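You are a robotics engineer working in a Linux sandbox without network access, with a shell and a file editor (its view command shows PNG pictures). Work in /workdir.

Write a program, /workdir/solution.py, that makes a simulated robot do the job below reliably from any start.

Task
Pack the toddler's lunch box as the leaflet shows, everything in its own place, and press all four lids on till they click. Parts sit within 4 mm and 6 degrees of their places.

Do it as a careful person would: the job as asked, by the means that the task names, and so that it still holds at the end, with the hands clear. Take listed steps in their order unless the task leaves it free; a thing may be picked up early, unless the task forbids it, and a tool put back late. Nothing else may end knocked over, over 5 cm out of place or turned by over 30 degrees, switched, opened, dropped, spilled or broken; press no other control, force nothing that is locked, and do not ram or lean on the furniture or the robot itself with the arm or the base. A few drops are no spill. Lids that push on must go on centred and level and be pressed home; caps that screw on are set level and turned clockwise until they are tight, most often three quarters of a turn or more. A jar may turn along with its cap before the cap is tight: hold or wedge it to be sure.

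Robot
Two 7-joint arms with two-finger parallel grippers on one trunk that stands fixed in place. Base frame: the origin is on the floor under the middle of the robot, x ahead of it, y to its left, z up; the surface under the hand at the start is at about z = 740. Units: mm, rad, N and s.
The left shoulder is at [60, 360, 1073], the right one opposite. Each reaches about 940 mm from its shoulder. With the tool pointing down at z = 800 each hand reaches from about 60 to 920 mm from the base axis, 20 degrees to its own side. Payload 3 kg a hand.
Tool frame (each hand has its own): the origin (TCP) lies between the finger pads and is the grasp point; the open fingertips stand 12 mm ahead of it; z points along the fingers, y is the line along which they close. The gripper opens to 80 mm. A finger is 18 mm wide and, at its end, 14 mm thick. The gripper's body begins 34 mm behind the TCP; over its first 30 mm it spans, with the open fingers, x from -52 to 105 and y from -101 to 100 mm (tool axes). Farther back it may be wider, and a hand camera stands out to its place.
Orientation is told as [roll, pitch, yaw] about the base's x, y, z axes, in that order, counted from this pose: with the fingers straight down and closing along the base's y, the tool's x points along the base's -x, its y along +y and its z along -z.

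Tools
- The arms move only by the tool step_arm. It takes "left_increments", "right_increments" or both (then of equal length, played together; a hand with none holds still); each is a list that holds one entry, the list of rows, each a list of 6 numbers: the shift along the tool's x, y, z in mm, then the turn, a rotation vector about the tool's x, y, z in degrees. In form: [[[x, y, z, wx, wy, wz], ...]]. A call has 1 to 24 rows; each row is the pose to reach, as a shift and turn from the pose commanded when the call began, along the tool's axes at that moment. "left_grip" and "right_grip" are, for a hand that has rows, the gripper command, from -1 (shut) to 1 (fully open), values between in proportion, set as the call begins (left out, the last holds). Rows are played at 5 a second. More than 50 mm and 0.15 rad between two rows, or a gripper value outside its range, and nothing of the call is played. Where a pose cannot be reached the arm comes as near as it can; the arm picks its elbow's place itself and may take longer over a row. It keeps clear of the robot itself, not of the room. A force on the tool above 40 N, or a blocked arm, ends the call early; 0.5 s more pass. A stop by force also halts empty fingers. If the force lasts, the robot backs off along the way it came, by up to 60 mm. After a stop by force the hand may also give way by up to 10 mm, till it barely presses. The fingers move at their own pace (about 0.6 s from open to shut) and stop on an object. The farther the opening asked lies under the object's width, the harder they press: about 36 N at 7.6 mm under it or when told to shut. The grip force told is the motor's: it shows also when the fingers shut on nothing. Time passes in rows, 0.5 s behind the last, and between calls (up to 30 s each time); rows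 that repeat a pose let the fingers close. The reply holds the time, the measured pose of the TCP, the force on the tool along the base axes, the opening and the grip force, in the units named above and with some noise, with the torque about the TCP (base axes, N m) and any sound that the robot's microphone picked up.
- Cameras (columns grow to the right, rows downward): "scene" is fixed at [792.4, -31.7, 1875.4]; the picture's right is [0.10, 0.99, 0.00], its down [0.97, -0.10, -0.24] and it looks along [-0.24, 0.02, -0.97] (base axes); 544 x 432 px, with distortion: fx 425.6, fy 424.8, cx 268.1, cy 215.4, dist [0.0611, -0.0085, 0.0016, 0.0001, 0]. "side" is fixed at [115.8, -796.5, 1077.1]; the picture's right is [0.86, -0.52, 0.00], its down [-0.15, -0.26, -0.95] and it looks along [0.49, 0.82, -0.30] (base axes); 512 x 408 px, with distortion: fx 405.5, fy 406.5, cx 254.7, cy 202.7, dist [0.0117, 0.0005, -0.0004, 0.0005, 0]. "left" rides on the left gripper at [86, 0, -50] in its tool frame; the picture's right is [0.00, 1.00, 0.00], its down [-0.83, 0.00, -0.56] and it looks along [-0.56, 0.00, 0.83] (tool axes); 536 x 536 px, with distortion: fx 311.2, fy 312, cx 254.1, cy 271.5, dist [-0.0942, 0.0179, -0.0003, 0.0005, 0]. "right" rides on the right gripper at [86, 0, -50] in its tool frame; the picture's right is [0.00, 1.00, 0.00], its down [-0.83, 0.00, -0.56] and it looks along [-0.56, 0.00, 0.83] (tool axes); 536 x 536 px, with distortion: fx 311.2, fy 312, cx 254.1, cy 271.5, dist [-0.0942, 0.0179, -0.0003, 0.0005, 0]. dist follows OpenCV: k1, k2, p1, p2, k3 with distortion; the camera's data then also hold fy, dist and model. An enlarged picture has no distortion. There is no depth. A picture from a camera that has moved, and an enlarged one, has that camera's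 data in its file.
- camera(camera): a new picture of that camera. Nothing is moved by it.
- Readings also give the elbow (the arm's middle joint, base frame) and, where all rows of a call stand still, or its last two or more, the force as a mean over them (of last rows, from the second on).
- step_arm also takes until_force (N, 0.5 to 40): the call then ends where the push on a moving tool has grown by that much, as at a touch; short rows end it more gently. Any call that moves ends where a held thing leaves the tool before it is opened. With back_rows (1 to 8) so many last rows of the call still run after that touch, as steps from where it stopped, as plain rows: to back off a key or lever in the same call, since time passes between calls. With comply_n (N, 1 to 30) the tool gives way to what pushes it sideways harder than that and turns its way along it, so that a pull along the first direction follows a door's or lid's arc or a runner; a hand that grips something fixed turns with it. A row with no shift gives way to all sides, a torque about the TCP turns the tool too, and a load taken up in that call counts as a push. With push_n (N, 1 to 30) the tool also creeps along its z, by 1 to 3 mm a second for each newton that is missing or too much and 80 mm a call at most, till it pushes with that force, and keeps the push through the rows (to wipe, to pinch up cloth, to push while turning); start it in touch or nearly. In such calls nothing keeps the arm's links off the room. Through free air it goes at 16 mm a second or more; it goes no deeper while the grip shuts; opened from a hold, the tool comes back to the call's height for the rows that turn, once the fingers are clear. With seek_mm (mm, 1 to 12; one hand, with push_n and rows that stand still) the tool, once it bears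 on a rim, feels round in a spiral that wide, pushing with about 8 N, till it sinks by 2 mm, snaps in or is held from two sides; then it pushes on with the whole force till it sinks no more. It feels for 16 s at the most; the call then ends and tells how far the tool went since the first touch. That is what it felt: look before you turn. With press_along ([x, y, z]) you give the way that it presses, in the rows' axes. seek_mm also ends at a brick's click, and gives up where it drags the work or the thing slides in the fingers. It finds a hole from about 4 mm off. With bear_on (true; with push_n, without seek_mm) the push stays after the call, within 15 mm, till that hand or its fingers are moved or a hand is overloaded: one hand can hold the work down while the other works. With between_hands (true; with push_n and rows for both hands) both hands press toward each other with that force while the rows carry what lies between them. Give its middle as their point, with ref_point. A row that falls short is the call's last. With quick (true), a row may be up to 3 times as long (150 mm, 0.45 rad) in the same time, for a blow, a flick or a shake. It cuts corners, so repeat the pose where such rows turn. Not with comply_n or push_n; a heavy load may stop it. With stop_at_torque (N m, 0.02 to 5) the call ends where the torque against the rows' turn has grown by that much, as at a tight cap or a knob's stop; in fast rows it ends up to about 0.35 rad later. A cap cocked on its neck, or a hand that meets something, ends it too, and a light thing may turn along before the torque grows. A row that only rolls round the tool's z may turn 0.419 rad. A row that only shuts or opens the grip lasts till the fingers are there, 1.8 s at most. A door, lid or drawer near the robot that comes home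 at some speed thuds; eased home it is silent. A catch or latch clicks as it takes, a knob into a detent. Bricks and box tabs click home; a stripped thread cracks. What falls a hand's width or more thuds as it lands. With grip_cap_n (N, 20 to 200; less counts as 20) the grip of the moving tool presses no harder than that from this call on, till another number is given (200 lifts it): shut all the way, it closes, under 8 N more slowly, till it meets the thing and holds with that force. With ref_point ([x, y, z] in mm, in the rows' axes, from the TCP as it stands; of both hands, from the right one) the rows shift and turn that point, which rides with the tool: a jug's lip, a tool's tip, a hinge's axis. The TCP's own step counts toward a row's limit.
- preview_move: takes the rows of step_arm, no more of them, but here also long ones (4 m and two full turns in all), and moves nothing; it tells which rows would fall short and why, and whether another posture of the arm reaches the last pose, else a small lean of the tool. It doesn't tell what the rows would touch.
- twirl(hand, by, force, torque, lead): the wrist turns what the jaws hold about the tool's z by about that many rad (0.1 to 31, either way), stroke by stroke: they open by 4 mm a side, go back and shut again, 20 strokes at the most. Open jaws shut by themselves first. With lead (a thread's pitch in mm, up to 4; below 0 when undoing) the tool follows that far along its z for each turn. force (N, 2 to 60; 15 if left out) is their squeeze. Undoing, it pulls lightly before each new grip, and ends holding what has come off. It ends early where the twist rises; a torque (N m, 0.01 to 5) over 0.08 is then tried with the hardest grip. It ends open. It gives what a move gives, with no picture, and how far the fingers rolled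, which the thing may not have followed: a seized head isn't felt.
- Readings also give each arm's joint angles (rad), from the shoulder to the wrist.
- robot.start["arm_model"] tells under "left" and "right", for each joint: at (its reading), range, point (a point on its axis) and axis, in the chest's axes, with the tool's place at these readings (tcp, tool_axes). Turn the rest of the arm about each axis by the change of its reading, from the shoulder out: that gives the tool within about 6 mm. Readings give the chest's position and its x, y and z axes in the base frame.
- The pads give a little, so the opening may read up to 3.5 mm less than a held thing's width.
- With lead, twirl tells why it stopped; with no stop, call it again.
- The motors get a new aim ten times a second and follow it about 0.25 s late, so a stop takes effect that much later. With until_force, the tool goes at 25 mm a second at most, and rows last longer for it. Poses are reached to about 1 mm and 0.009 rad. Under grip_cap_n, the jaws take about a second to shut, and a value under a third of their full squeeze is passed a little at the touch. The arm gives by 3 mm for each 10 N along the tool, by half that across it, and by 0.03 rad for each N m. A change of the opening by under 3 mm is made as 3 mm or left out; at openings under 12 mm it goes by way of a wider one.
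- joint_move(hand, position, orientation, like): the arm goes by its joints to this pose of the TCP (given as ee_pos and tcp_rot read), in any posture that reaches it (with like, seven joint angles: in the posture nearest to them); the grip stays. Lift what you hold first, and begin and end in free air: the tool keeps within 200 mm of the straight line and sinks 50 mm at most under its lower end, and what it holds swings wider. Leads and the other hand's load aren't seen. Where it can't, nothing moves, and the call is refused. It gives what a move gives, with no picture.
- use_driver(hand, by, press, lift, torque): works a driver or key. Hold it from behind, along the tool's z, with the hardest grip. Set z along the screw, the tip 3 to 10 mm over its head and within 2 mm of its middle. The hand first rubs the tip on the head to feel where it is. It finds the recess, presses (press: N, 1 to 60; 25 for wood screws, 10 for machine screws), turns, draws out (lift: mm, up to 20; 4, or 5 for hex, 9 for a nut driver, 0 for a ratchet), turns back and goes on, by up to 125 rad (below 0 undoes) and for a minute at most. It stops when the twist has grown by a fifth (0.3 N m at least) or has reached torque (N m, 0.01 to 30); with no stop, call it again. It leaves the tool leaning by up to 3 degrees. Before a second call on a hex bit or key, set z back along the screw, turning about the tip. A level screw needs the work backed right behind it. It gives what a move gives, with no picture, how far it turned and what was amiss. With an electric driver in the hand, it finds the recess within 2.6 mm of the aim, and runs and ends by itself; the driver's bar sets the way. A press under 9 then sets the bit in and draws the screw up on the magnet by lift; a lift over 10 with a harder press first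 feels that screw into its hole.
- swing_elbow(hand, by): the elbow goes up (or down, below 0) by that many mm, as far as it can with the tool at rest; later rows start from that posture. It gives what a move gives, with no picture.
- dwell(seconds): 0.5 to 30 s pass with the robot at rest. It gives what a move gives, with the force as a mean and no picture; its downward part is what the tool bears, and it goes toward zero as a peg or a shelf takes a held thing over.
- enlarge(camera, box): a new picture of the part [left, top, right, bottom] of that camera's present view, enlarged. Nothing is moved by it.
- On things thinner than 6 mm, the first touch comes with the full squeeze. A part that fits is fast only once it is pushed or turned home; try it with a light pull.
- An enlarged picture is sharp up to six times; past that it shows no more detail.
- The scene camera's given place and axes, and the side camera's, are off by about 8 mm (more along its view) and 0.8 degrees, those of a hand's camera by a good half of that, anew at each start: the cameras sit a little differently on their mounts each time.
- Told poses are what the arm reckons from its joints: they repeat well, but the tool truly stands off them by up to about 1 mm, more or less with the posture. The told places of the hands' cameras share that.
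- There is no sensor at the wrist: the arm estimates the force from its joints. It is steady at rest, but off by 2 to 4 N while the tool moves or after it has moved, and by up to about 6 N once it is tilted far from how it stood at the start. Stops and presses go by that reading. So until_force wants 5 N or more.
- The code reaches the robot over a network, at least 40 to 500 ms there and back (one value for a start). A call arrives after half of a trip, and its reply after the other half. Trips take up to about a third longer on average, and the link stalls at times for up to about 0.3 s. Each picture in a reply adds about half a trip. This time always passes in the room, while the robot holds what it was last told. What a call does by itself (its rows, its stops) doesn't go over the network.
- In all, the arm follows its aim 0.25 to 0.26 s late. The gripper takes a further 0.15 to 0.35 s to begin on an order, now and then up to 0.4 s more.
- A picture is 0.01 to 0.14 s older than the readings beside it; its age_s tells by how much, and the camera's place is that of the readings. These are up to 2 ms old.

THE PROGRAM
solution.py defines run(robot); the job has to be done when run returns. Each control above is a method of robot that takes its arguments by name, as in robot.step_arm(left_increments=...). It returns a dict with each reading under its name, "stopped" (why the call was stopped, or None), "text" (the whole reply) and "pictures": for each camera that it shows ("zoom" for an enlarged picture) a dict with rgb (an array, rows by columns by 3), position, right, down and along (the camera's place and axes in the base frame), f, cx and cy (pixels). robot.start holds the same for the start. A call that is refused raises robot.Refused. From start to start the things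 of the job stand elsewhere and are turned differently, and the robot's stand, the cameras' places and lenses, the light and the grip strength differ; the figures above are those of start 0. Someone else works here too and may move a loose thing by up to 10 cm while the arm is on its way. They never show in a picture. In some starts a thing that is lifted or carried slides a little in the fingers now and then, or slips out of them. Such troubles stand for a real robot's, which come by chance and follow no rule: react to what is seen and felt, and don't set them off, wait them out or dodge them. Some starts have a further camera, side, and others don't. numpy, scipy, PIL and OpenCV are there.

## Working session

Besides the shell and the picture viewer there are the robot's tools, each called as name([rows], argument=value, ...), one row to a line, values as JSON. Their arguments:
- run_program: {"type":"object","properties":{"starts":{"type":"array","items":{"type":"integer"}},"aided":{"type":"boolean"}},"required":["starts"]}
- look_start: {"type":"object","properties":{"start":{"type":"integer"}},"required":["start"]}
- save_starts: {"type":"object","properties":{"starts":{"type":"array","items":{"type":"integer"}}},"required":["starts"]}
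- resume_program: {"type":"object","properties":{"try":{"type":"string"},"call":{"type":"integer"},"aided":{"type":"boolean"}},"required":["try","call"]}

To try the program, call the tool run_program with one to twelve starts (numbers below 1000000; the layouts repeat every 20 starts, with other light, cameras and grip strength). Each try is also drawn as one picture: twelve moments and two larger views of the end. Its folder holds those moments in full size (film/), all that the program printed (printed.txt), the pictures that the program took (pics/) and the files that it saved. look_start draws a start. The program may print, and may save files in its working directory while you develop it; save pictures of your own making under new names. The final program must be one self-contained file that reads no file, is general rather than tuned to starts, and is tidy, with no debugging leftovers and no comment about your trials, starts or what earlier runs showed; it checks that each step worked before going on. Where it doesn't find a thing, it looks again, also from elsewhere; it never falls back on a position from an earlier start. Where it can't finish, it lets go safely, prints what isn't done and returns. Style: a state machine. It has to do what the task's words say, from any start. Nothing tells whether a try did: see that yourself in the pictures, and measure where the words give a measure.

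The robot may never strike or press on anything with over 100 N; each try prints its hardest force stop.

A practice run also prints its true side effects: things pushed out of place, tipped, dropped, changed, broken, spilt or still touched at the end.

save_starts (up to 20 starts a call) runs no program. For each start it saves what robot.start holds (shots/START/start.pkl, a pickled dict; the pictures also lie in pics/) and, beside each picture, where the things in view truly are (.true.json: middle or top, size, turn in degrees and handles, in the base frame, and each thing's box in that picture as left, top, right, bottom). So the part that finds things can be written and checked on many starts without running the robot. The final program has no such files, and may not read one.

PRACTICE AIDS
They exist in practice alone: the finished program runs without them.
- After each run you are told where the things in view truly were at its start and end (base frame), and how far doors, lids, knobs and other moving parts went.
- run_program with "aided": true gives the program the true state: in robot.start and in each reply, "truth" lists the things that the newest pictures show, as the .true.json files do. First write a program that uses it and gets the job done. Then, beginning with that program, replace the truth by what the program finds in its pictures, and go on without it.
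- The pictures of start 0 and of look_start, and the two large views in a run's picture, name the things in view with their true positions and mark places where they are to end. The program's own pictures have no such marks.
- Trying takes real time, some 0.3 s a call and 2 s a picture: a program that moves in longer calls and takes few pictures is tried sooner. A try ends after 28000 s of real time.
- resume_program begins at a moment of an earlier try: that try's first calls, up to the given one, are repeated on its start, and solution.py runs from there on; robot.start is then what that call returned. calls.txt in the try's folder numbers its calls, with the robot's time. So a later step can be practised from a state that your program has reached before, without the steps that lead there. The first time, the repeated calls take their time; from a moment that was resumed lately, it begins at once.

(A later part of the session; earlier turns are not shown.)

run_program(starts=[326,327,328,329,330,331,332,333,334,335,336,337], aided=true)

```text
start 326: the program ran to its end; ended at 991 s after 510 calls; force stops 0; side effects: none; picture: runs/068_start326/film.png
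truly, at the start (base frame, mm): lunch box middle [684.0, 46.0, 768.0], turned -90.0 degrees; long divider middle [839.0, 342.0, 764.0], turned -88.0 degrees; short divider middle [767.0, 340.0, 764.0], turned -88.0 degrees; short divider middle [803.0, 341.0, 764.0], turned -88.0 degrees; purple snack pot middle [641.0, -229.0, 759.0], turned -92.0 degrees; green snack pot middle [645.0, -339.0, 759.0], turned 130.0 degrees; orange snack pot middle [717.0, -123.0, 759.0], turned -83.0 degrees; sandwich square middle [641.0, 541.0, 751.0], turned 122.0 degrees; rice cake middle [564.0, 285.0, 758.0], turned 170.0 degrees; sandwich square middle [789.0, 211.0, 751.0], turned 97.0 degrees; rice cake middle [853.0, 78.0, 748.0], turned 104.0 degrees; mini muffin middle [670.0, 187.0, 763.0], turned 171.0 degrees; ice pack middle [847.0, -35.0, 763.0], turned -140.0 degrees; chunky spoon middle [529.0, 155.0, 748.0], turned -38.0 degrees; chunky fork middle [552.0, -28.0, 748.0], turned -106.0 degrees; snack pot lid middle [642.0, -127.0, 745.0], turned -86.0 degrees
truly, at the end (base frame, mm): lunch box middle [688.0, 47.0, 768.0], turned -90.0 degrees; long divider middle [671.0, 61.0, 762.0], turned -90.0 degrees; short divider middle [670.0, 27.0, 762.0], turned 0.0 degrees; short divider middle [671.0, 96.0, 762.0], turned 0.0 degrees; purple snack pot middle [704.0, 129.0, 763.0], turned -77.0 degrees; green snack pot middle [704.0, 62.0, 763.0], turned 159.0 degrees; orange snack pot middle [704.0, -6.0, 763.0], turned -84.0 degrees; sandwich square middle [637.0, 129.0, 755.0], turned 89.0 degrees; rice cake middle [636.0, -7.0, 752.0], turned -161.0 degrees; sandwich square middle [637.0, 132.0, 777.0], turned 90.0 degrees; rice cake middle [638.0, -6.0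, 768.0], turned -78.0 degrees; mini muffin middle [637.0, 62.0, 764.0], turned 168.0 degrees; ice pack middle [669.0, -57.0, 767.0], turned 179.0 degrees; chunky spoon middle [756.0, 105.0, 752.0], turned -91.0 degrees; chunky fork middle [753.0, -12.0, 752.0], turned -91.0 degrees; snack pot lid middle [704.0, 129.0, 781.0], turned -71.0 degrees

start 327: the program ran to its end; ended at 1049 s after 559 calls; force stops 0; side effects: none; picture: runs/068_start327/film.png
truly, at the start (base frame, mm): lunch box middle [702.0, 32.0, 768.0], turned -87.0 degrees; long divider middle [844.0, 327.0, 764.0], turned -88.0 degrees; short divider middle [772.0, 325.0, 764.0], turned -88.0 degrees; short divider middle [808.0, 326.0, 764.0], turned -88.0 degrees; purple snack pot middle [549.0, -348.0, 759.0], turned -64.0 degrees; green snack pot middle [641.0, -328.0, 759.0], turned -177.0 degrees; orange snack pot middle [650.0, -139.0, 759.0], turned 4.0 degrees; sandwich square middle [518.0, 327.0, 751.0], turned -157.0 degrees; rice cake middle [611.0, 262.0, 758.0], turned -9.0 degrees; sandwich square middle [564.0, 513.0, 751.0], turned -101.0 degrees; rice cake middle [792.0, 491.0, 748.0], turned -72.0 degrees; mini muffin middle [933.0, 300.0, 760.0], turned -94.0 degrees; ice pack middle [853.0, 29.0, 763.0], turned -114.0 degrees; chunky spoon middle [545.0, 108.0, 748.0], turned 119.0 degrees; chunky fork middle [519.0, -43.0, 748.0], turned 109.0 degrees; snack pot lid middle [537.0, -146.0, 745.0], turned 97.0 degrees
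truly, at the end (base frame, mm): lunch box middle [666.0, 29.0, 768.0], turned -88.0 degrees; long divider middle [647.0, 43.0, 762.0], turned -88.0 degrees; short divider middle [649.0, 8.0, 762.0], turned 2.0 degrees; short divider middle [647.0, 77.0, 762.0], turned 2.0 degrees; purple snack pot middle [679.0, 112.0, 763.0], turned -47.0 degrees; green snack pot middle [682.0, 44.0, 763.0], turned -146.0 degrees; orange snack pot middle [682.0, -25.0, 763.0], turned 19.0 degrees; sandwich square middle [612.0, 111.0, 777.0], turned -178.0 degrees; rice cake middle [616.0, -27.0, 752.0], turned 36.0 degrees; sandwich square middle [612.0, 111.0, 755.0], turned -178.0 degrees; rice cake middle [617.0, -27.0, 768.0], turned -73.0 degrees; mini muffin middle [614.0, 42.0, 764.0], turned 58.0 degrees; ice pack middle [650.0, -73.0, 767.0], turned -178.0 degrees; chunky spoon middle [731.0, 90.0, 752.0], turned -89.0 degrees; chunky fork middle [734.0, -28.0, 752.0], turned -88.0 degrees; snack pot lid middle [679.0, 112.0, 781.0], turned 126.0 degrees

start 328: the program ran to its end; ended at 1068 s after 560 calls; force stops 0; side effects: none; picture: runs/068_start328/film.png
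truly, at the start (base frame, mm): lunch box middle [524.0, 63.0, 768.0], turned -87.0 degrees; long divider middle [635.0, 296.0, 764.0], turned -89.0 degrees; short divider middle [563.0, 295.0, 764.0], turned -89.0 degrees; short divider middle [599.0, 295.0, 764.0], turned -89.0 degrees; purple snack pot middle [448.0, -260.0, 759.0], turned -93.0 degrees; green snack pot middle [450.0, -339.0, 759.0], turned -14.0 degrees; orange snack pot middle [462.0, -127.0, 759.0], turned -80.0 degrees; sandwich square middle [396.0, 476.0, 760.0], turned -170.0 degrees; rice cake middle [803.0, 373.0, 748.0], turned -135.0 degrees; sandwich square middle [426.0, 372.0, 761.0], turned -147.0 degrees; rice cake middle [583.0, 519.0, 748.0], turned -2.0 degrees; mini muffin middle [327.0, 277.0, 760.0], turned 101.0 degrees; ice pack middle [663.0, 54.0, 763.0], turned -103.0 degrees; chunky spoon middle [364.0, 117.0, 748.0], turned 88.0 degrees; chunky fork middle [317.0, -16.0, 748.0], turned -85.0 degrees; snack pot lid middle [346.0, -143.0, 745.0], turned -100.0 degrees
truly, at the end (base frame, mm): lunch box middle [527.0, 65.0, 768.0], turned -86.0 degrees; long divider middle [508.0, 78.0, 762.0], turned -86.0 degrees; short divider middle [510.0, 43.0, 762.0], turned 4.0 degrees; short divider middle [505.0, 112.0, 762.0], turned 4.0 degrees; purple snack pot middle [538.0, 149.0, 763.0], turned -59.0 degrees; green snack pot middle [543.0, 81.0, 763.0], turned 36.0 degrees; orange snack pot middle [545.0, 11.0, 763.0], turned -75.0 degrees; sandwich square middle [470.0, 145.0, 777.0], turned -176.0 degrees; rice cake middle [478.0, 8.0, 752.0], turned 99.0 degrees; sandwich square middle [471.0, 145.0, 755.0], turned -176.0 degrees; rice cake middle [479.0, 7.0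, 768.0], turned 2.0 degrees; mini muffin middle [477.0, 76.0, 764.0], turned 150.0 degrees; ice pack middle [515.0, -39.0, 767.0], turned -177.0 degrees; chunky spoon middle [589.0, 127.0, 752.0], turned -86.0 degrees; chunky fork middle [597.0, 11.0, 752.0], turned -86.0 degrees; snack pot lid middle [546.0, 11.0, 782.0], turned -70.0 degrees

start 329: the program ran to its end; ended at 1246 s after 560 calls; force stops 0; side effects: none; picture: runs/068_start329/film.png
truly, at the start (base frame, mm): lunch box middle [594.0, -94.0, 768.0], turned -87.0 degrees; long divider middle [765.0, 179.0, 764.0], turned -66.0 degrees; short divider middle [700.0, 150.0, 764.0], turned -66.0 degrees; short divider middle [732.0, 165.0, 764.0], turned -66.0 degrees; purple snack pot middle [601.0, -426.0, 759.0], turned -51.0 degrees; green snack pot middle [505.0, -567.0, 759.0], turned -164.0 degrees; orange snack pot middle [611.0, -272.0, 759.0], turned 31.0 degrees; sandwich square middle [441.0, 289.0, 758.0], turned -142.0 degrees; rice cake middle [432.0, 193.0, 754.0], turned 151.0 degrees; sandwich square middle [670.0, 349.0, 751.0], turned 34.0 degrees; rice cake middle [570.0, 179.0, 758.0], turned -96.0 degrees; mini muffin middle [469.0, 74.0, 770.0], turned 76.0 degrees; ice pack middle [757.0, -166.0, 763.0], turned 145.0 degrees; chunky spoon middle [440.0, -28.0, 748.0], turned -93.0 degrees; chunky fork middle [465.0, -178.0, 748.0], turned -91.0 degrees; snack pot lid middle [481.0, -296.0, 745.0], turned -76.0 degrees
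truly, at the end (base frame, mm): lunch box middle [595.0, -93.0, 768.0], turned -87.0 degrees; long divider middle [577.0, -80.0, 762.0], turned -87.0 degrees; short divider middle [578.0, -114.0, 762.0], turned -177.0 degrees; short divider middle [576.0, -45.0, 762.0], turned 3.0 degrees; purple snack pot middle [609.0, -8.0, 763.0], turned -19.0 degrees; green snack pot middle [610.0, -78.0, 763.0], turned -97.0 degrees; orange snack pot middle [613.0, -146.0, 763.0], turned 34.0 degrees; sandwich square middle [540.0, -12.0, 777.0], turned -177.0 degrees; rice cake middle [545.0, -150.0, 768.0], turned 23.0 degrees; sandwich square middle [540.0, -12.0, 755.0], turned 3.0 degrees; rice cake middle [548.0, -150.0, 752.0], turned 177.0 degrees; mini muffin middle [544.0, -82.0, 764.0], turned 4.0 degrees; ice pack middle [583.0, -197.0, 767.0], turned -177.0 degrees; chunky spoon middle [660.0, -31.0, 752.0], turned -87.0 degrees; chunky fork middle [663.0, -150.0, 752.0], turned -87.0 degrees; snack pot lid middle [613.0, -146.0, 782.0], turned -76.0 degrees

start 330: the program ran to its end; ended at 1360 s after 618 calls; force stops 0; side effects: none; picture: runs/068_start330/film.png
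truly, at the start (base frame, mm): lunch box middle [695.0, -100.0, 768.0], turned -90.0 degrees; long divider middle [845.0, 200.0, 764.0], turned -84.0 degrees; short divider middle [773.0, 193.0, 764.0], turned -84.0 degrees; short divider middle [809.0, 196.0, 764.0], turned -84.0 degrees; purple snack pot middle [559.0, -361.0, 759.0], turned -166.0 degrees; green snack pot middle [653.0, -383.0, 759.0], turned 29.0 degrees; orange snack pot middle [572.0, -456.0, 759.0], turned 105.0 degrees; sandwich square middle [873.0, 17.0, 751.0], turned 150.0 degrees; rice cake middle [622.0, 298.0, 758.0], turned 162.0 degrees; sandwich square middle [665.0, 416.0, 751.0], turned 3.0 degrees; rice cake middle [625.0, 125.0, 758.0], turned 107.0 degrees; mini muffin middle [865.0, 365.0, 760.0], turned -106.0 degrees; ice pack middle [871.0, -142.0, 763.0], turned -83.0 degrees; chunky spoon middle [541.0, -37.0, 748.0], turned 83.0 degrees; chunky fork middle [546.0, -176.0, 748.0], turned -96.0 degrees; snack pot lid middle [540.0, -274.0, 745.0], turned -88.0 degrees
truly, at the end (base frame, mm): lunch box middle [657.0, -99.0, 768.0], turned -89.0 degrees; long divider middle [639.0, -84.0, 762.0], turned -89.0 degrees; short divider middle [640.0, -119.0, 762.0], turned 1.0 degrees; short divider middle [638.0, -50.0, 762.0], turned 1.0 degrees; purple snack pot middle [672.0, -15.0, 763.0], turned -135.0 degrees; green snack pot middle [674.0, -83.0, 763.0], turned 44.0 degrees; orange snack pot middle [675.0, -152.0, 763.0], turned 136.0 degrees; sandwich square middle [607.0, -16.0, 777.0], turned 90.0 degrees; rice cake middle [607.0, -154.0, 768.0], turned 178.0 degrees; sandwich square middle [603.0, -16.0, 755.0], turned -89.0 degrees; rice cake middle [607.0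, -154.0, 752.0], turned 132.0 degrees; mini muffin middle [607.0, -84.0, 764.0], turned -90.0 degrees; ice pack middle [640.0, -202.0, 767.0], turned -179.0 degrees; chunky spoon middle [723.0, -40.0, 752.0], turned -89.0 degrees; chunky fork middle [724.0, -156.0, 752.0], turned -90.0 degrees; snack pot lid middle [674.0, -84.0, 782.0], turned -72.0 degrees

start 331: the program ran to its end; ended at 1249 s after 528 calls; force stops 0; side effects: none; picture: runs/068_start331/film.png
truly, at the start (base frame, mm): lunch box middle [649.0, -92.0, 768.0], turned -90.0 degrees; long divider middle [827.0, 202.0, 764.0], turned -91.0 degrees; short divider middle [755.0, 203.0, 764.0], turned -91.0 degrees; short divider middle [791.0, 202.0, 764.0], turned -91.0 degrees; purple snack pot middle [546.0, -547.0, 759.0], turned 98.0 degrees; green snack pot middle [703.0, -273.0, 759.0], turned -24.0 degrees; orange snack pot middle [583.0, -262.0, 759.0], turned 112.0 degrees; sandwich square middle [484.0, 309.0, 757.0], turned -53.0 degrees; rice cake middle [492.0, 189.0, 756.0], turned -142.0 degrees; sandwich square middle [617.0, 384.0, 751.0], turned -129.0 degrees; rice cake middle [507.0, 108.0, 758.0], turned -90.0 degrees; mini muffin middle [648.0, 209.0, 770.0], turned -148.0 degrees; ice pack middle [821.0, -122.0, 763.0], turned -111.0 degrees; chunky spoon middle [481.0, -62.0, 748.0], turned 65.0 degrees; chunky fork middle [499.0, -217.0, 748.0], turned -95.0 degrees; snack pot lid middle [673.0, -444.0, 745.0], turned 169.0 degrees
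truly, at the end (base frame, mm): lunch box middle [654.0, -91.0, 768.0], turned -91.0 degrees; long divider middle [636.0, -76.0, 762.0], turned -91.0 degrees; short divider middle [636.0, -111.0, 762.0], turned -1.0 degrees; short divider middle [637.0, -43.0, 762.0], turned -1.0 degrees; purple snack pot middle [671.0, -7.0, 763.0], turned 143.0 degrees; green snack pot middle [670.0, -76.0, 763.0], turned -10.0 degrees; orange snack pot middle [668.0, -141.0, 763.0], turned 113.0 degrees; sandwich square middle [603.0, -7.0, 777.0], turned -90.0 degrees; rice cake middle [602.0, -145.0, 768.0], turned -156.0 degrees; sandwich square middle [603.0, -8.0, 755.0], turned 180.0 degrees; rice cake middle [603.0, -146.0, 752.0], turned -165.0 degrees; mini muffin middle [603.0, -76.0, 764.0], turned -104.0 degrees; ice pack middle [675.0, -189.0, 797.0], turned -175.0 degrees; chunky spoon middle [722.0, -33.0, 752.0], turned -90.0 degrees; chunky fork middle [720.0, -149.0, 752.0], turned -90.0 degrees; snack pot lid middle [671.0, -7.0, 782.0], turned -146.0 degrees

start 332: the program ran to its end; ended at 1000 s after 518 calls; force stops 0; side effects: none; picture: runs/068_start332/film.png
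truly, at the start (base frame, mm): lunch box middle [619.0, 64.0, 768.0], turned -88.0 degrees; long divider middle [747.0, 359.0, 764.0], turned -81.0 degrees; short divider middle [676.0, 348.0, 764.0], turned -81.0 degrees; short divider middle [711.0, 354.0, 764.0], turned -81.0 degrees; purple snack pot middle [668.0, -231.0, 759.0], turned 160.0 degrees; green snack pot middle [441.0, -222.0, 759.0], turned 115.0 degrees; orange snack pot middle [780.0, -98.0, 759.0], turned -44.0 degrees; sandwich square middle [428.0, 156.0, 751.0], turned 104.0 degrees; rice cake middle [415.0, 394.0, 748.0], turned -171.0 degrees; sandwich square middle [581.0, 488.0, 758.0], turned -39.0 degrees; rice cake middle [468.0, 309.0, 758.0], turned -48.0 degrees; mini muffin middle [792.0, 125.0, 760.0], turned -173.0 degrees; ice pack middle [735.0, 50.0, 763.0], turned -90.0 degrees; chunky spoon middle [453.0, 79.0, 748.0], turned -11.0 degrees; chunky fork middle [491.0, -11.0, 748.0], turned -91.0 degrees; snack pot lid middle [463.0, -111.0, 745.0], turned -90.0 degrees
truly, at the end (base frame, mm): lunch box middle [579.0, 63.0, 768.0], turned -89.0 degrees; long divider middle [561.0, 77.0, 762.0], turned -89.0 degrees; short divider middle [562.0, 42.0, 762.0], turned 1.0 degrees; short divider middle [561.0, 111.0, 762.0], turned 1.0 degrees; purple snack pot middle [594.0, 146.0, 763.0], turned -168.0 degrees; green snack pot middle [596.0, 78.0, 763.0], turned 132.0 degrees; orange snack pot middle [596.0, 8.0, 763.0], turned -27.0 degrees; sandwich square middle [526.0, 144.0, 755.0], turned 91.0 degrees; rice cake middle [529.0, 7.0, 768.0], turned -170.0 degrees; sandwich square middle [526.0, 145.0, 777.0], turned -178.0 degrees; rice cake middle [529.0, 7.0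, 752.0], turned -32.0 degrees; mini muffin middle [529.0, 77.0, 764.0], turned -173.0 degrees; ice pack middle [564.0, -41.0, 767.0], turned 1.0 degrees; chunky spoon middle [645.0, 122.0, 752.0], turned -89.0 degrees; chunky fork middle [647.0, 5.0, 752.0], turned -88.0 degrees; snack pot lid middle [596.0, 8.0, 781.0], turned -91.0 degrees

start 333: the program ran to its end; ended at 1046 s after 515 calls; force stops 0; side effects: none; picture: runs/068_start333/film.png
truly, at the start (base frame, mm): lunch box middle [652.0, -42.0, 768.0], turned 96.0 degrees; long divider middle [796.0, 240.0, 764.0], turned -90.0 degrees; short divider middle [724.0, 240.0, 764.0], turned -90.0 degrees; short divider middle [760.0, 240.0, 764.0], turned -90.0 degrees; purple snack pot middle [649.0, -536.0, 759.0], turned -51.0 degrees; green snack pot middle [634.0, -435.0, 759.0], turned -86.0 degrees; orange snack pot middle [593.0, -220.0, 759.0], turned -71.0 degrees; sandwich square middle [464.0, 144.0, 751.0], turned 123.0 degrees; rice cake middle [474.0, 271.0, 748.0], turned -57.0 degrees; sandwich square middle [575.0, 365.0, 759.0], turned 22.0 degrees; rice cake middle [667.0, 467.0, 748.0], turned -82.0 degrees; mini muffin middle [866.0, 206.0, 760.0], turned 31.0 degrees; ice pack middle [851.0, 9.0, 763.0], turned 88.0 degrees; chunky spoon middle [495.0, -1.0, 748.0], turned -94.0 degrees; chunky fork middle [486.0, -129.0, 748.0], turned -146.0 degrees; snack pot lid middle [589.0, -320.0, 745.0], turned 0.0 degrees
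truly, at the end (base frame, mm): lunch box middle [654.0, -42.0, 768.0], turned 96.0 degrees; long divider middle [674.0, -55.0, 762.0], turned -84.0 degrees; short divider middle [670.0, -20.0, 762.0], turned 6.0 degrees; short divider middle [678.0, -89.0, 762.0], turned 6.0 degrees; purple snack pot middle [648.0, -126.0, 763.0], turned -15.0 degrees; green snack pot middle [642.0, -58.0, 763.0], turned -49.0 degrees; orange snack pot middle [634.0, 11.0, 763.0], turned -49.0 degrees; sandwich square middle [715.0, -120.0, 755.0], turned 97.0 degrees; rice cake middle [699.0, 18.0, 768.0], turned -51.0 degrees; sandwich square middle [715.0, -120.0, 777.0], turned -83.0 degrees; rice cake middle [699.0, 18.0, 752.0], turned -60.0 degrees; mini muffin middle [707.0, -51.0, 764.0], turned 38.0 degrees; ice pack middle [661.0, 63.0, 767.0], turned 6.0 degrees; chunky spoon middle [595.0, -109.0, 752.0], turned 96.0 degrees; chunky fork middle [582.0, 9.0, 752.0], turned 97.0 degrees; snack pot lid middle [648.0, -126.0, 781.0], turned 30.0 degrees

start 334: the program ran to its end; ended at 999 s after 490 calls; force stops 0; side effects: none; picture: runs/068_start334/film.png
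truly, at the start (base frame, mm): lunch box middle [695.0, 0.0, 768.0], turned -90.0 degrees; long divider middle [880.0, 234.0, 764.0], turned -95.0 degrees; short divider middle [808.0, 240.0, 764.0], turned -95.0 degrees; short divider middle [844.0, 237.0, 764.0], turned -95.0 degrees; purple snack pot middle [582.0, -520.0, 759.0], turned -142.0 degrees; green snack pot middle [680.0, -402.0, 759.0], turned 15.0 degrees; orange snack pot middle [880.0, -108.0, 759.0], turned -176.0 degrees; sandwich square middle [830.0, 442.0, 751.0], turned 31.0 degrees; rice cake middle [633.0, 194.0, 758.0], turned 57.0 degrees; sandwich square middle [585.0, 381.0, 761.0], turned -93.0 degrees; rice cake middle [535.0, 201.0, 753.0], turned 176.0 degrees; mini muffin middle [510.0, 295.0, 760.0], turned 73.0 degrees; ice pack middle [859.0, 40.0, 763.0], turned 27.0 degrees; chunky spoon middle [551.0, 87.0, 748.0], turned 90.0 degrees; chunky fork middle [567.0, -64.0, 748.0], turned -110.0 degrees; snack pot lid middle [590.0, -178.0, 745.0], turned -71.0 degrees
truly, at the end (base frame, mm): lunch box middle [701.0, 1.0, 768.0], turned -90.0 degrees; long divider middle [683.0, 16.0, 762.0], turned -90.0 degrees; short divider middle [682.0, -19.0, 762.0], turned 0.0 degrees; short divider middle [683.0, 50.0, 762.0], turned 0.0 degrees; purple snack pot middle [716.0, 84.0, 763.0], turned -97.0 degrees; green snack pot middle [716.0, 17.0, 763.0], turned 33.0 degrees; orange snack pot middle [717.0, -52.0, 763.0], turned -134.0 degrees; sandwich square middle [649.0, 85.0, 755.0], turned 0.0 degrees; rice cake middle [648.0, -54.0, 752.0], turned 101.0 degrees; sandwich square middle [649.0, 84.0, 777.0], turned -179.0 degrees; rice cake middle [648.0, -53.0, 768.0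], turned 160.0 degrees; mini muffin middle [649.0, 15.0, 764.0], turned 115.0 degrees; ice pack middle [683.0, -102.0, 767.0], turned 0.0 degrees; chunky spoon middle [766.0, 59.0, 752.0], turned -90.0 degrees; chunky fork middle [767.0, -59.0, 752.0], turned -90.0 degrees; snack pot lid middle [716.0, 16.0, 782.0], turned -56.0 degrees

start 335: the program ran to its end; ended at 996 s after 532 calls; force stops 0; side effects: none; picture: runs/068_start335/film.png
truly, at the start (base frame, mm): lunch box middle [604.0, -123.0, 768.0], turned -88.0 degrees; long divider middle [801.0, 189.0, 764.0], turned -87.0 degrees; short divider middle [729.0, 185.0, 764.0], turned -87.0 degrees; short divider middle [765.0, 187.0, 764.0], turned -87.0 degrees; purple snack pot middle [531.0, -322.0, 759.0], turned 168.0 degrees; green snack pot middle [546.0, -445.0, 759.0], turned -158.0 degrees; orange snack pot middle [761.0, -137.0, 759.0], turned 88.0 degrees; sandwich square middle [476.0, 130.0, 761.0], turned -161.0 degrees; rice cake middle [578.0, 52.0, 748.0], turned 176.0 degrees; sandwich square middle [583.0, 372.0, 757.0], turned 179.0 degrees; rice cake middle [534.0, 246.0, 758.0], turned 132.0 degrees; mini muffin middle [425.0, 211.0, 760.0], turned 167.0 degrees; ice pack middle [753.0, 11.0, 763.0], turned 78.0 degrees; chunky spoon middle [444.0, -16.0, 748.0], turned 125.0 degrees; chunky fork middle [440.0, -172.0, 748.0], turned 65.0 degrees; snack pot lid middle [448.0, -303.0, 745.0], turned -91.0 degrees
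truly, at the end (base frame, mm): lunch box middle [606.0, -122.0, 768.0], turned -88.0 degrees; long divider middle [587.0, -108.0, 762.0], turned -88.0 degrees; short divider middle [589.0, -143.0, 762.0], turned -178.0 degrees; short divider middle [587.0, -73.0, 762.0], turned 2.0 degrees; purple snack pot middle [618.0, -38.0, 763.0], turned -159.0 degrees; green snack pot middle [621.0, -106.0, 763.0], turned -112.0 degrees; orange snack pot middle [624.0, -175.0, 763.0], turned 90.0 degrees; sandwich square middle [551.0, -40.0, 755.0], turned -178.0 degrees; rice cake middle [555.0, -178.0, 752.0], turned 102.0 degrees; sandwich square middle [552.0, -39.0, 777.0], turned -178.0 degrees; rice cake middle [556.0, -178.0, 768.0], turned 163.0 degrees; mini muffin middle [553.0, -108.0, 764.0], turned 64.0 degrees; ice pack middle [590.0, -226.0, 767.0], turned 2.0 degrees; chunky spoon middle [671.0, -60.0, 752.0], turned -88.0 degrees; chunky fork middle [675.0, -179.0, 752.0], turned -88.0 degrees; snack pot lid middle [621.0, -106.0, 782.0], turned -76.0 degrees

start 336: the program ran to its end; ended at 947 s after 508 calls; force stops 0; side effects: none; picture: runs/068_start336/film.png
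truly, at the start (base frame, mm): lunch box middle [645.0, 6.0, 768.0], turned -88.0 degrees; long divider middle [786.0, 261.0, 764.0], turned -96.0 degrees; short divider middle [715.0, 269.0, 764.0], turned -96.0 degrees; short divider middle [750.0, 265.0, 764.0], turned -96.0 degrees; purple snack pot middle [596.0, -305.0, 759.0], turned -102.0 degrees; green snack pot middle [580.0, -506.0, 759.0], turned 153.0 degrees; orange snack pot middle [589.0, -166.0, 759.0], turned 63.0 degrees; sandwich square middle [637.0, 284.0, 761.0], turned 116.0 degrees; rice cake middle [540.0, 310.0, 758.0], turned -12.0 degrees; sandwich square middle [581.0, 397.0, 761.0], turned -88.0 degrees; rice cake middle [437.0, 282.0, 748.0], turned -52.0 degrees; mini muffin middle [529.0, 202.0, 770.0], turned 17.0 degrees; ice pack middle [785.0, -6.0, 763.0], turned -92.0 degrees; chunky spoon middle [487.0, 116.0, 748.0], turned -167.0 degrees; chunky fork middle [488.0, 21.0, 748.0], turned 122.0 degrees; snack pot lid middle [483.0, -106.0, 745.0], turned -97.0 degrees
truly, at the end (base frame, mm): lunch box middle [646.0, 7.0, 768.0], turned -88.0 degrees; long divider middle [628.0, 21.0, 762.0], turned -88.0 degrees; short divider middle [627.0, 55.0, 762.0], turned 2.0 degrees; short divider middle [629.0, -14.0, 762.0], turned 2.0 degrees; purple snack pot middle [660.0, 92.0, 763.0], turned -70.0 degrees; green snack pot middle [662.0, 21.0, 763.0], turned -159.0 degrees; orange snack pot middle [664.0, -47.0, 763.0], turned 80.0 degrees; sandwich square middle [592.0, 88.0, 755.0], turned 92.0 degrees; rice cake middle [597.0, -49.0, 752.0], turned 5.0 degrees; sandwich square middle [591.0, 89.0, 777.0], turned -178.0 degrees; rice cake middle [597.0, -49.0, 768.0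], turned -155.0 degrees; mini muffin middle [595.0, 18.0, 764.0], turned 49.0 degrees; ice pack middle [785.0, -6.0, 763.0], turned -92.0 degrees; chunky spoon middle [709.0, 105.0, 783.0], turned 92.0 degrees; chunky fork middle [715.0, -50.0, 752.0], turned -88.0 degrees; snack pot lid middle [660.0, 92.0, 782.0], turned -67.0 degrees

start 337: the program ran to its end; ended at 1078 s after 521 calls; force stops 0; side effects: none; picture: runs/068_start337/film.png
truly, at the start (base frame, mm): lunch box middle [595.0, -50.0, 768.0], turned -90.0 degrees; long divider middle [754.0, 266.0, 764.0], turned -82.0 degrees; short divider middle [683.0, 256.0, 764.0], turned -82.0 degrees; short divider middle [718.0, 261.0, 764.0], turned -82.0 degrees; purple snack pot middle [535.0, -345.0, 759.0], turned -110.0 degrees; green snack pot middle [526.0, -443.0, 759.0], turned 45.0 degrees; orange snack pot middle [549.0, -248.0, 759.0], turned -76.0 degrees; sandwich square middle [743.0, 425.0, 751.0], turned 68.0 degrees; rice cake middle [475.0, 239.0, 758.0], turned -70.0 degrees; sandwich square middle [476.0, 406.0, 758.0], turned -15.0 degrees; rice cake middle [459.0, 141.0, 754.0], turned 1.0 degrees; mini muffin middle [583.0, 156.0, 770.0], turned 105.0 degrees; ice pack middle [761.0, 80.0, 763.0], turned -149.0 degrees; chunky spoon middle [436.0, 29.0, 748.0], turned -100.0 degrees; chunky fork middle [437.0, -72.0, 748.0], turned 172.0 degrees; snack pot lid middle [450.0, -184.0, 745.0], turned -68.0 degrees
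truly, at the end (base frame, mm): lunch box middle [597.0, -49.0, 768.0], turned -90.0 degrees; long divider middle [579.0, -34.0, 762.0], turned -90.0 degrees; short divider middle [579.0, -69.0, 762.0], turned 0.0 degrees; short divider middle [579.0, 0.0, 762.0], turned 0.0 degrees; purple snack pot middle [612.0, 36.0, 763.0], turned -80.0 degrees; green snack pot middle [613.0, -34.0, 763.0], turned 90.0 degrees; orange snack pot middle [613.0, -103.0, 763.0], turned -60.0 degrees; sandwich square middle [545.0, 35.0, 755.0], turned 0.0 degrees; rice cake middle [546.0, -104.0, 752.0], turned -24.0 degrees; sandwich square middle [546.0, 34.0, 777.0], turned 0.0 degrees; rice cake middle [546.0, -104.0, 768.0], turned 8.0 degrees; mini muffin middle [546.0, -34.0, 764.0], turned 135.0 degrees; ice pack middle [587.0, -151.0, 798.0], turned -2.0 degrees; chunky spoon middle [662.0, 11.0, 752.0], turned -90.0 degrees; chunky fork middle [663.0, -108.0, 752.0], turned -90.0 degrees; snack pot lid middle [613.0, -103.0, 781.0], turned -53.0 degrees
```

```bash
cd /workdir; ls; ls runs 2>/dev/null | tail -3; python rep.py 068 | head -150
```

```text
a.png
a1.py
a2.py
a3.py
a4.py
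a5.py
a6.py
a7.py
a8.py
b.png
b1.py
b2.py
b3.py
b4.py
b5.py
b6.py
b7.py
bak
board.png
build.sh
c.png
c1.py
c2.py
c3.py
case_162.pkl
case_167.pkl
col.py
collect.py
cover.png
cut.pkl
cut2.pkl
data.py
dbg.py
dbg.txt
devlib.py
divcases.pkl
e1.py
e10.py
e11.py
e12.py
e13.py
e2.py
e3.py
e4.py
e5.py
e6.py
e7.py
e8.py
e9.py
ed.py
ed1.py
ev.py
ev2.py
ev3.py
ev4.py
geo.py
gs.py
hk1.txt
hk2.txt
hk3.txt
hk_any.txt
hk_div.txt
hk_food.txt
hk_slide.txt
hk_stag.txt
hook.txt
hook_dent.txt
inhand.pkl
lay.pkl
lay20.pkl
leaf.png
leaf.py
leafref.png
lg.py
m.py
mc1.pkl
mc2.pkl
meas.py
meas2.py
mo.py
mp.py
off.py
p1.py
p2.py
p3.py
p4.py
p5.py
p6.py
pc.py
pics
rep.py
runs
sh.py
shots
shp.py
shp2.py
solution.py
src
st.py
start0
t1.py
t10.py
t2.py
t3.py
t4.py
t5.py
t6.py
t7.py
t8.py
t9.py
tr.py
u1.py
u2.py
u3.py
u4.py
u5.py
u6.py
u7.py
u8.py
u9.py
v1.py
v2.py
v3.py
v4.py
v5.py
v6.py
v7.py
v8.py
v9.py
vt.py
w1.py
w10.py
w11.py
w12.py
w2.py
w3.py
w4.py
w5.py
w6.py
w7.py
w8.py
w9.py
world20.pkl
world21.pkl
world22.pkl
world23.pkl
world24.pkl
world25.pkl
world26.pkl
world27.pkl
world28.pkl
world29.pkl
world31.pkl
world34.pkl
world38.pkl
x1.py
x2.py
x2_0.txt
x2_1.txt
x3.py
x4.py
x5.py
x6.py
x6a.txt
x6b.txt
x7.py
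y1.py
y2.py
y3.py
y4.py
y5.py
y6.py
y6a.txt
y6b.txt
y7.py
z1.py
z2.py
z3.py
z4.pkl
z4.py
z5.py
z6.py
z7.py
068_start335
068_start336
068_start337
== 068_start326 ['END #510 t991 cpu57']
  orange pot: it is not under the hand
  muffin: via [640.  360.  749.7]
  ice pack: emulated drop 0.45 at [702.3 -56.4 877.7]
  SEEK [(array([833.1, -75.3, 762.9]), 's1.00', np.False_, 'err[ 0.1 -0.3 -0.1] y-0.2 t0/0')] find
  NUDGE check
  box lid: emulated drop 0.54 at [729.6 -77.4 872.7]
  SEEK [(array([ 748.8, -139.8,  780.6]), 's0.97', True, '')] find
== 068_start327 ['END #559 t1049 cpu71']
  orange pot: off[-2.4  1.8  0. ] TRUE-err[ 3.3 -0.6  0. ] y0.0 t0/0
  NUDGE check
  muffin: via [640.  360.  750.1]
  sandwich: it is not under the hand
  DRAWN BOX True
  ice pack: emulated drop 0.97 at [600.9 -77.5 880.8]
  SEEK [(array([ 608.7, -166.9,  750.3]), 's0.92', True, 'err[-0.3  0.1  0.3] y0.0 t86/90')] find
  ice pack: via [820.   57.2 799.1]
  ice pack: via [640.  380.  750.1]
  ice pack: off[1.  3.8 0. ] TRUE-
  NUDGE check
  box lid: emulated drop 0.68 at [689.3 -25.6 872.4]
  SEEK [(array([ 731.3, -118.4,  787.2]), 's0.91', True, '')] find
== 068_start328 ['END #560 t1068 cpu72']
  orange pot: it is not under the hand
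  muffin: off[ 2.2 -1.6  0. ] TRUE-err[-3.4  0.9  0.7] y0.0 t0/0
  NUDGE check
  spoon: via [440. 300. 750.]
  ice pack: emulated drop 0.56 at [553.2 -15.7 869.4]
  SEEK [(array([696.8,  11.3, 750.6]), 's0.99', True, 'err[-0.2  0.3  0.6] y0.5 t90/90')] find
  DRAWN CLEAR
  ice pack: via [456.1 396.1 760.1]
  ice pack: via [440.  277.2 809.1]
  ice pack: via [440. 380. 750.]
  box lid: emulated drop 0.58 at [550.7 -41.9 871.7]
  SEEK [(array([ 562.9, -111.8,  782.4]), 's0.98', True, '')] find
  box lid: off[1.7 2.4 0. ]
== 068_start329 ['END #560 t1246 cpu62']
  orange pot: off[ 2.7 -1.5  0. ] TRUE-err[-2.7  1.4  0. ] y0.0 t0/0
  NUDGE check
  pot lid: it did not come up with the hand
  SEEK [(array([ 430.2, -480.2,  745.7]), 's0.70', False, ''), (array([ 468.5, -386.8,  745.3]), 's0.90', np.False_, ''), (array([ 611.7, -146.4,  782.1]), 's0.81', True,
  NUDGE check
  rice cake: off[-2.5 -0.2  0. ] TRUE-err[ 3.4 -0.1  0. ] y0.0 t0/0
  ice pack: emulated drop 0.93 at [ 579.8 -196.7  868.9]
  SEEK [(array([ 620.4, -166.7,  797. ]), 's0.96', True, 'err[-0.6  1.3 -0. ] y0.1 t89/89')] find
  ice pack: via [497.2 140.  809.3]
  ice pack: via [760. -20. 740.]
  ice pack: off[0.2 4.6 0. ] TRUE-err[ 0.3 -4.6  0.1] y0.0 t0/0
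  NUDGE check
  box lid: emulated drop 0.50 at [ 681.8 -278.8  874.6]
  SEEK [(array([ 839.1, -450.1,  746.5]), 's0.91', np.False_, '')] find
== 068_start330 ['END #618 t1360 cpu106']
  short divider: off[ 3.9 -1.   0. ] TRUE-err[0. 0. 0.] y0.0 t0/0
  pot lid: off[3.2 1.4 0. ] TRUE-
  NUDGE check
  rice cake: it is not under the hand
  DRAWN BOX True
  sandwich: via [600.  160.  750.1]
  sandwich: off[ 3.9 -1.1  0. ] TRUE-err[-4.9  1.6  0. ] y0.0 t0/0
  NUDGE check
  sandwich: off[ 2.1 -0.5  0. ] TRUE-err[-2.9  0.6  0. ] y0.0 t0/0
  DRAWN CLEAR
  spoon: via [600.  160.  750.1]
  ice pack: #465 r [ 734.1 -191.   877.6] F[ 1.  -0.9 -0.4] w31.7/0.0  ['heard: thud']
  ice pack: emulated drop 0.43 at [ 734.2 -191.   877.7]
  SEEK [(array([ 861. , -138.4,  749.5]), 's1.00', True, 'err[ 1.  -0.4 -0.5] y0.1 t89/90')] find
  ice pack: via [616.1 143.9 760.2]
  ice pack: there is none that a hand can take
== 068_start331 ['END #528 t1249 cpu108']
  ice pack: emulated drop 0.87 at [ 617.8 -194.4  873. ]
  SEEK [(array([ 674.4, -189.6,  797.1]), 's0.92', True, 'err[-0.6 -0.6  0.1] y-1.6 t63/62')] find
  ice pack: there is none that a hand can take
  Not done: ice pack, box lid
== 068_start332 ['END #518 t999 cpu57']
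  short divider: off[ 3.1 -0.3  0. ] TRUE-err[-0.3  0.4  0. ] y0.0 t0/0
  muffin: off[2.8 0.7 0. ] TRUE-err[-3.  -1.3  0.7] y0.0 t0/0
  NUDGE check
  DRAWN BOX True
  ice pack: emulated drop 0.72 at [571.2 -37.1 869.4]
  SEEK [(array([624.3,  -3.9, 813. ]), 's0.95', True, 'err[-0.7 -0.9 -2. ] y-0.3 t7/7')] find
  ice pack: it does not go down into its place
  ice pack: off[-3.8  4.4  0. ] TRUE-err[ 3.4 -3.2  1.1] y0.0 t0/0
  NUDGE check
  ice pack: off[-2.4  3.3  0. ] TRUE-err[ 2.4 -2.2  1.1] y0.0 t0/0
  box lid: emulated drop 0.35 at [ 722.6 -167.9  871.9]
  SEEK [(array([ 768.3, -239.3,  746.7]), 's0.96', np.False_, '')] find
== 068_start333 ['END #515 t1046 cpu65']
  ice pack: emulated drop 0.53 at [702.9  53.1 882.8]
  SEEK [(array([816.3,  49.6, 749.5]), 's1.00', True, 'err[-0.7  0.6 -0.5] y0.1 t89/90')] find
  ice pack: via [616.1 296.1 759.9]
  ice pack: via [583.9 216.1 808.9]
  ice pack: via [600.  200.  749.8]
  ice pack: off[0.3 0.4 0. ] TRUE-err[ 0.1 -0.7 -0.2] y-0.0 t0/180
  box lid: #483 r [ 737.  -264.6  873. ] F[ 0.5  1.9 -0.3] w25.7/0.0  ['heard: thud']
  box lid: emulated drop 0.24 at [ 737.  -264.9  872.8]
  SEEK [(array([ 756.3, -316.2,  746.3]), 's0.94', np.False_, '')] find
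== 068_start334 ['END #490 t999 cpu52']
  green pot: it did not come up with the hand
  SEEK [(array([ 664.3, -412. ,  758.7]), 's0.94', np.False_, 'err[ 0.3 -1.  -0.3] y0.0 t0/0')] find
  fork: off[-3.5  0.2  0. ] TRUE-err[ 3.5  0.2 -0.2] y0.0 t0/0
  NUDGE check
  ice pack: #413 l [751.1 -29.6 877. ] F[ 0.7 -1.4 -3.9] w31.6/0.0  ['heard: thud']
  ice pack: emulated drop 0.32 at [751.2 -29.5 877. ]
  SEEK [(array([853. ,  18.2, 762.8]), 's0.91', np.False_, 'err[-0.   0.2 -0.2] y-0.4 t0/0')] find
  box lid: emulated drop 0.60 at [ 749.  -135.5  880. ]
  SEEK [(array([ 776.2, -180.3,  781.2]), 's0.98', True, '')] find
== 068_start335 ['END #532 t996 cpu81']
  short divider: off[ 2.9 -0.3  0. ] TRUE-err[-0.3  0.4  0. ] y0.0 t0/0
  purple pot: it is not under the hand
  ice pack: emulated drop 0.48 at [ 660.8 -122.   869.6]
  SEEK [(array([ 813.2, -105.6,  749.4]), 's1.00', True, 'err[-0.8  0.4 -0.6] y0.2 t89/90')] find
  DRAWN CLEAR
  ice pack: via [582.8 200.  760.3]
  ice pack: via [782.8 -60.  799.1]
  ice pack: via [560.  280.  750.2]
  box lid: emulated drop 0.92 at [ 604.5 -123.3  872.1]
  SEEK [(array([ 622.5, -177.8,  800.6]), 's0.98', True, '')] find
== 068_start336 ['END #508 t947 cpu71']
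  pot lid: off[2.9 1.1 0. ] TRUE-
  NUDGE check
  spoon: it is not to be seen in its place
  spoon: off[0. 0. 0.] TRUE-err[  1.4 -37.  -31.2] y0.0 t0/39
  SEEK [(array([709.4, 104.5, 783.5]), 's0.75', True, 'err[ 0.4 -0.5  0.5] y-0.5 t39/39')] find
  spoon: there is none that a hand can take
  Not done: spoon, ice pack, box lid
== 068_start337 ['END #521 t1078 cpu88']
  pot lid: off[1.6 1.  0. ] TRUE-err[-2.5 -1.5  1.1] y0.0 t0/0
  ice pack: emulated drop 0.96 at [ 579.9 -152.4  869.4]
  SEEK [(array([ 587.3, -151.7,  796. ]), 's0.79', True, 'err[ 0.3 -0.7 -2. ] y2.0 t75/55')] find
  ice pack: via [556.1 336.1 760.2]
  ice pack: there is none that a hand can take
  Not done: ice pack, box lid
```

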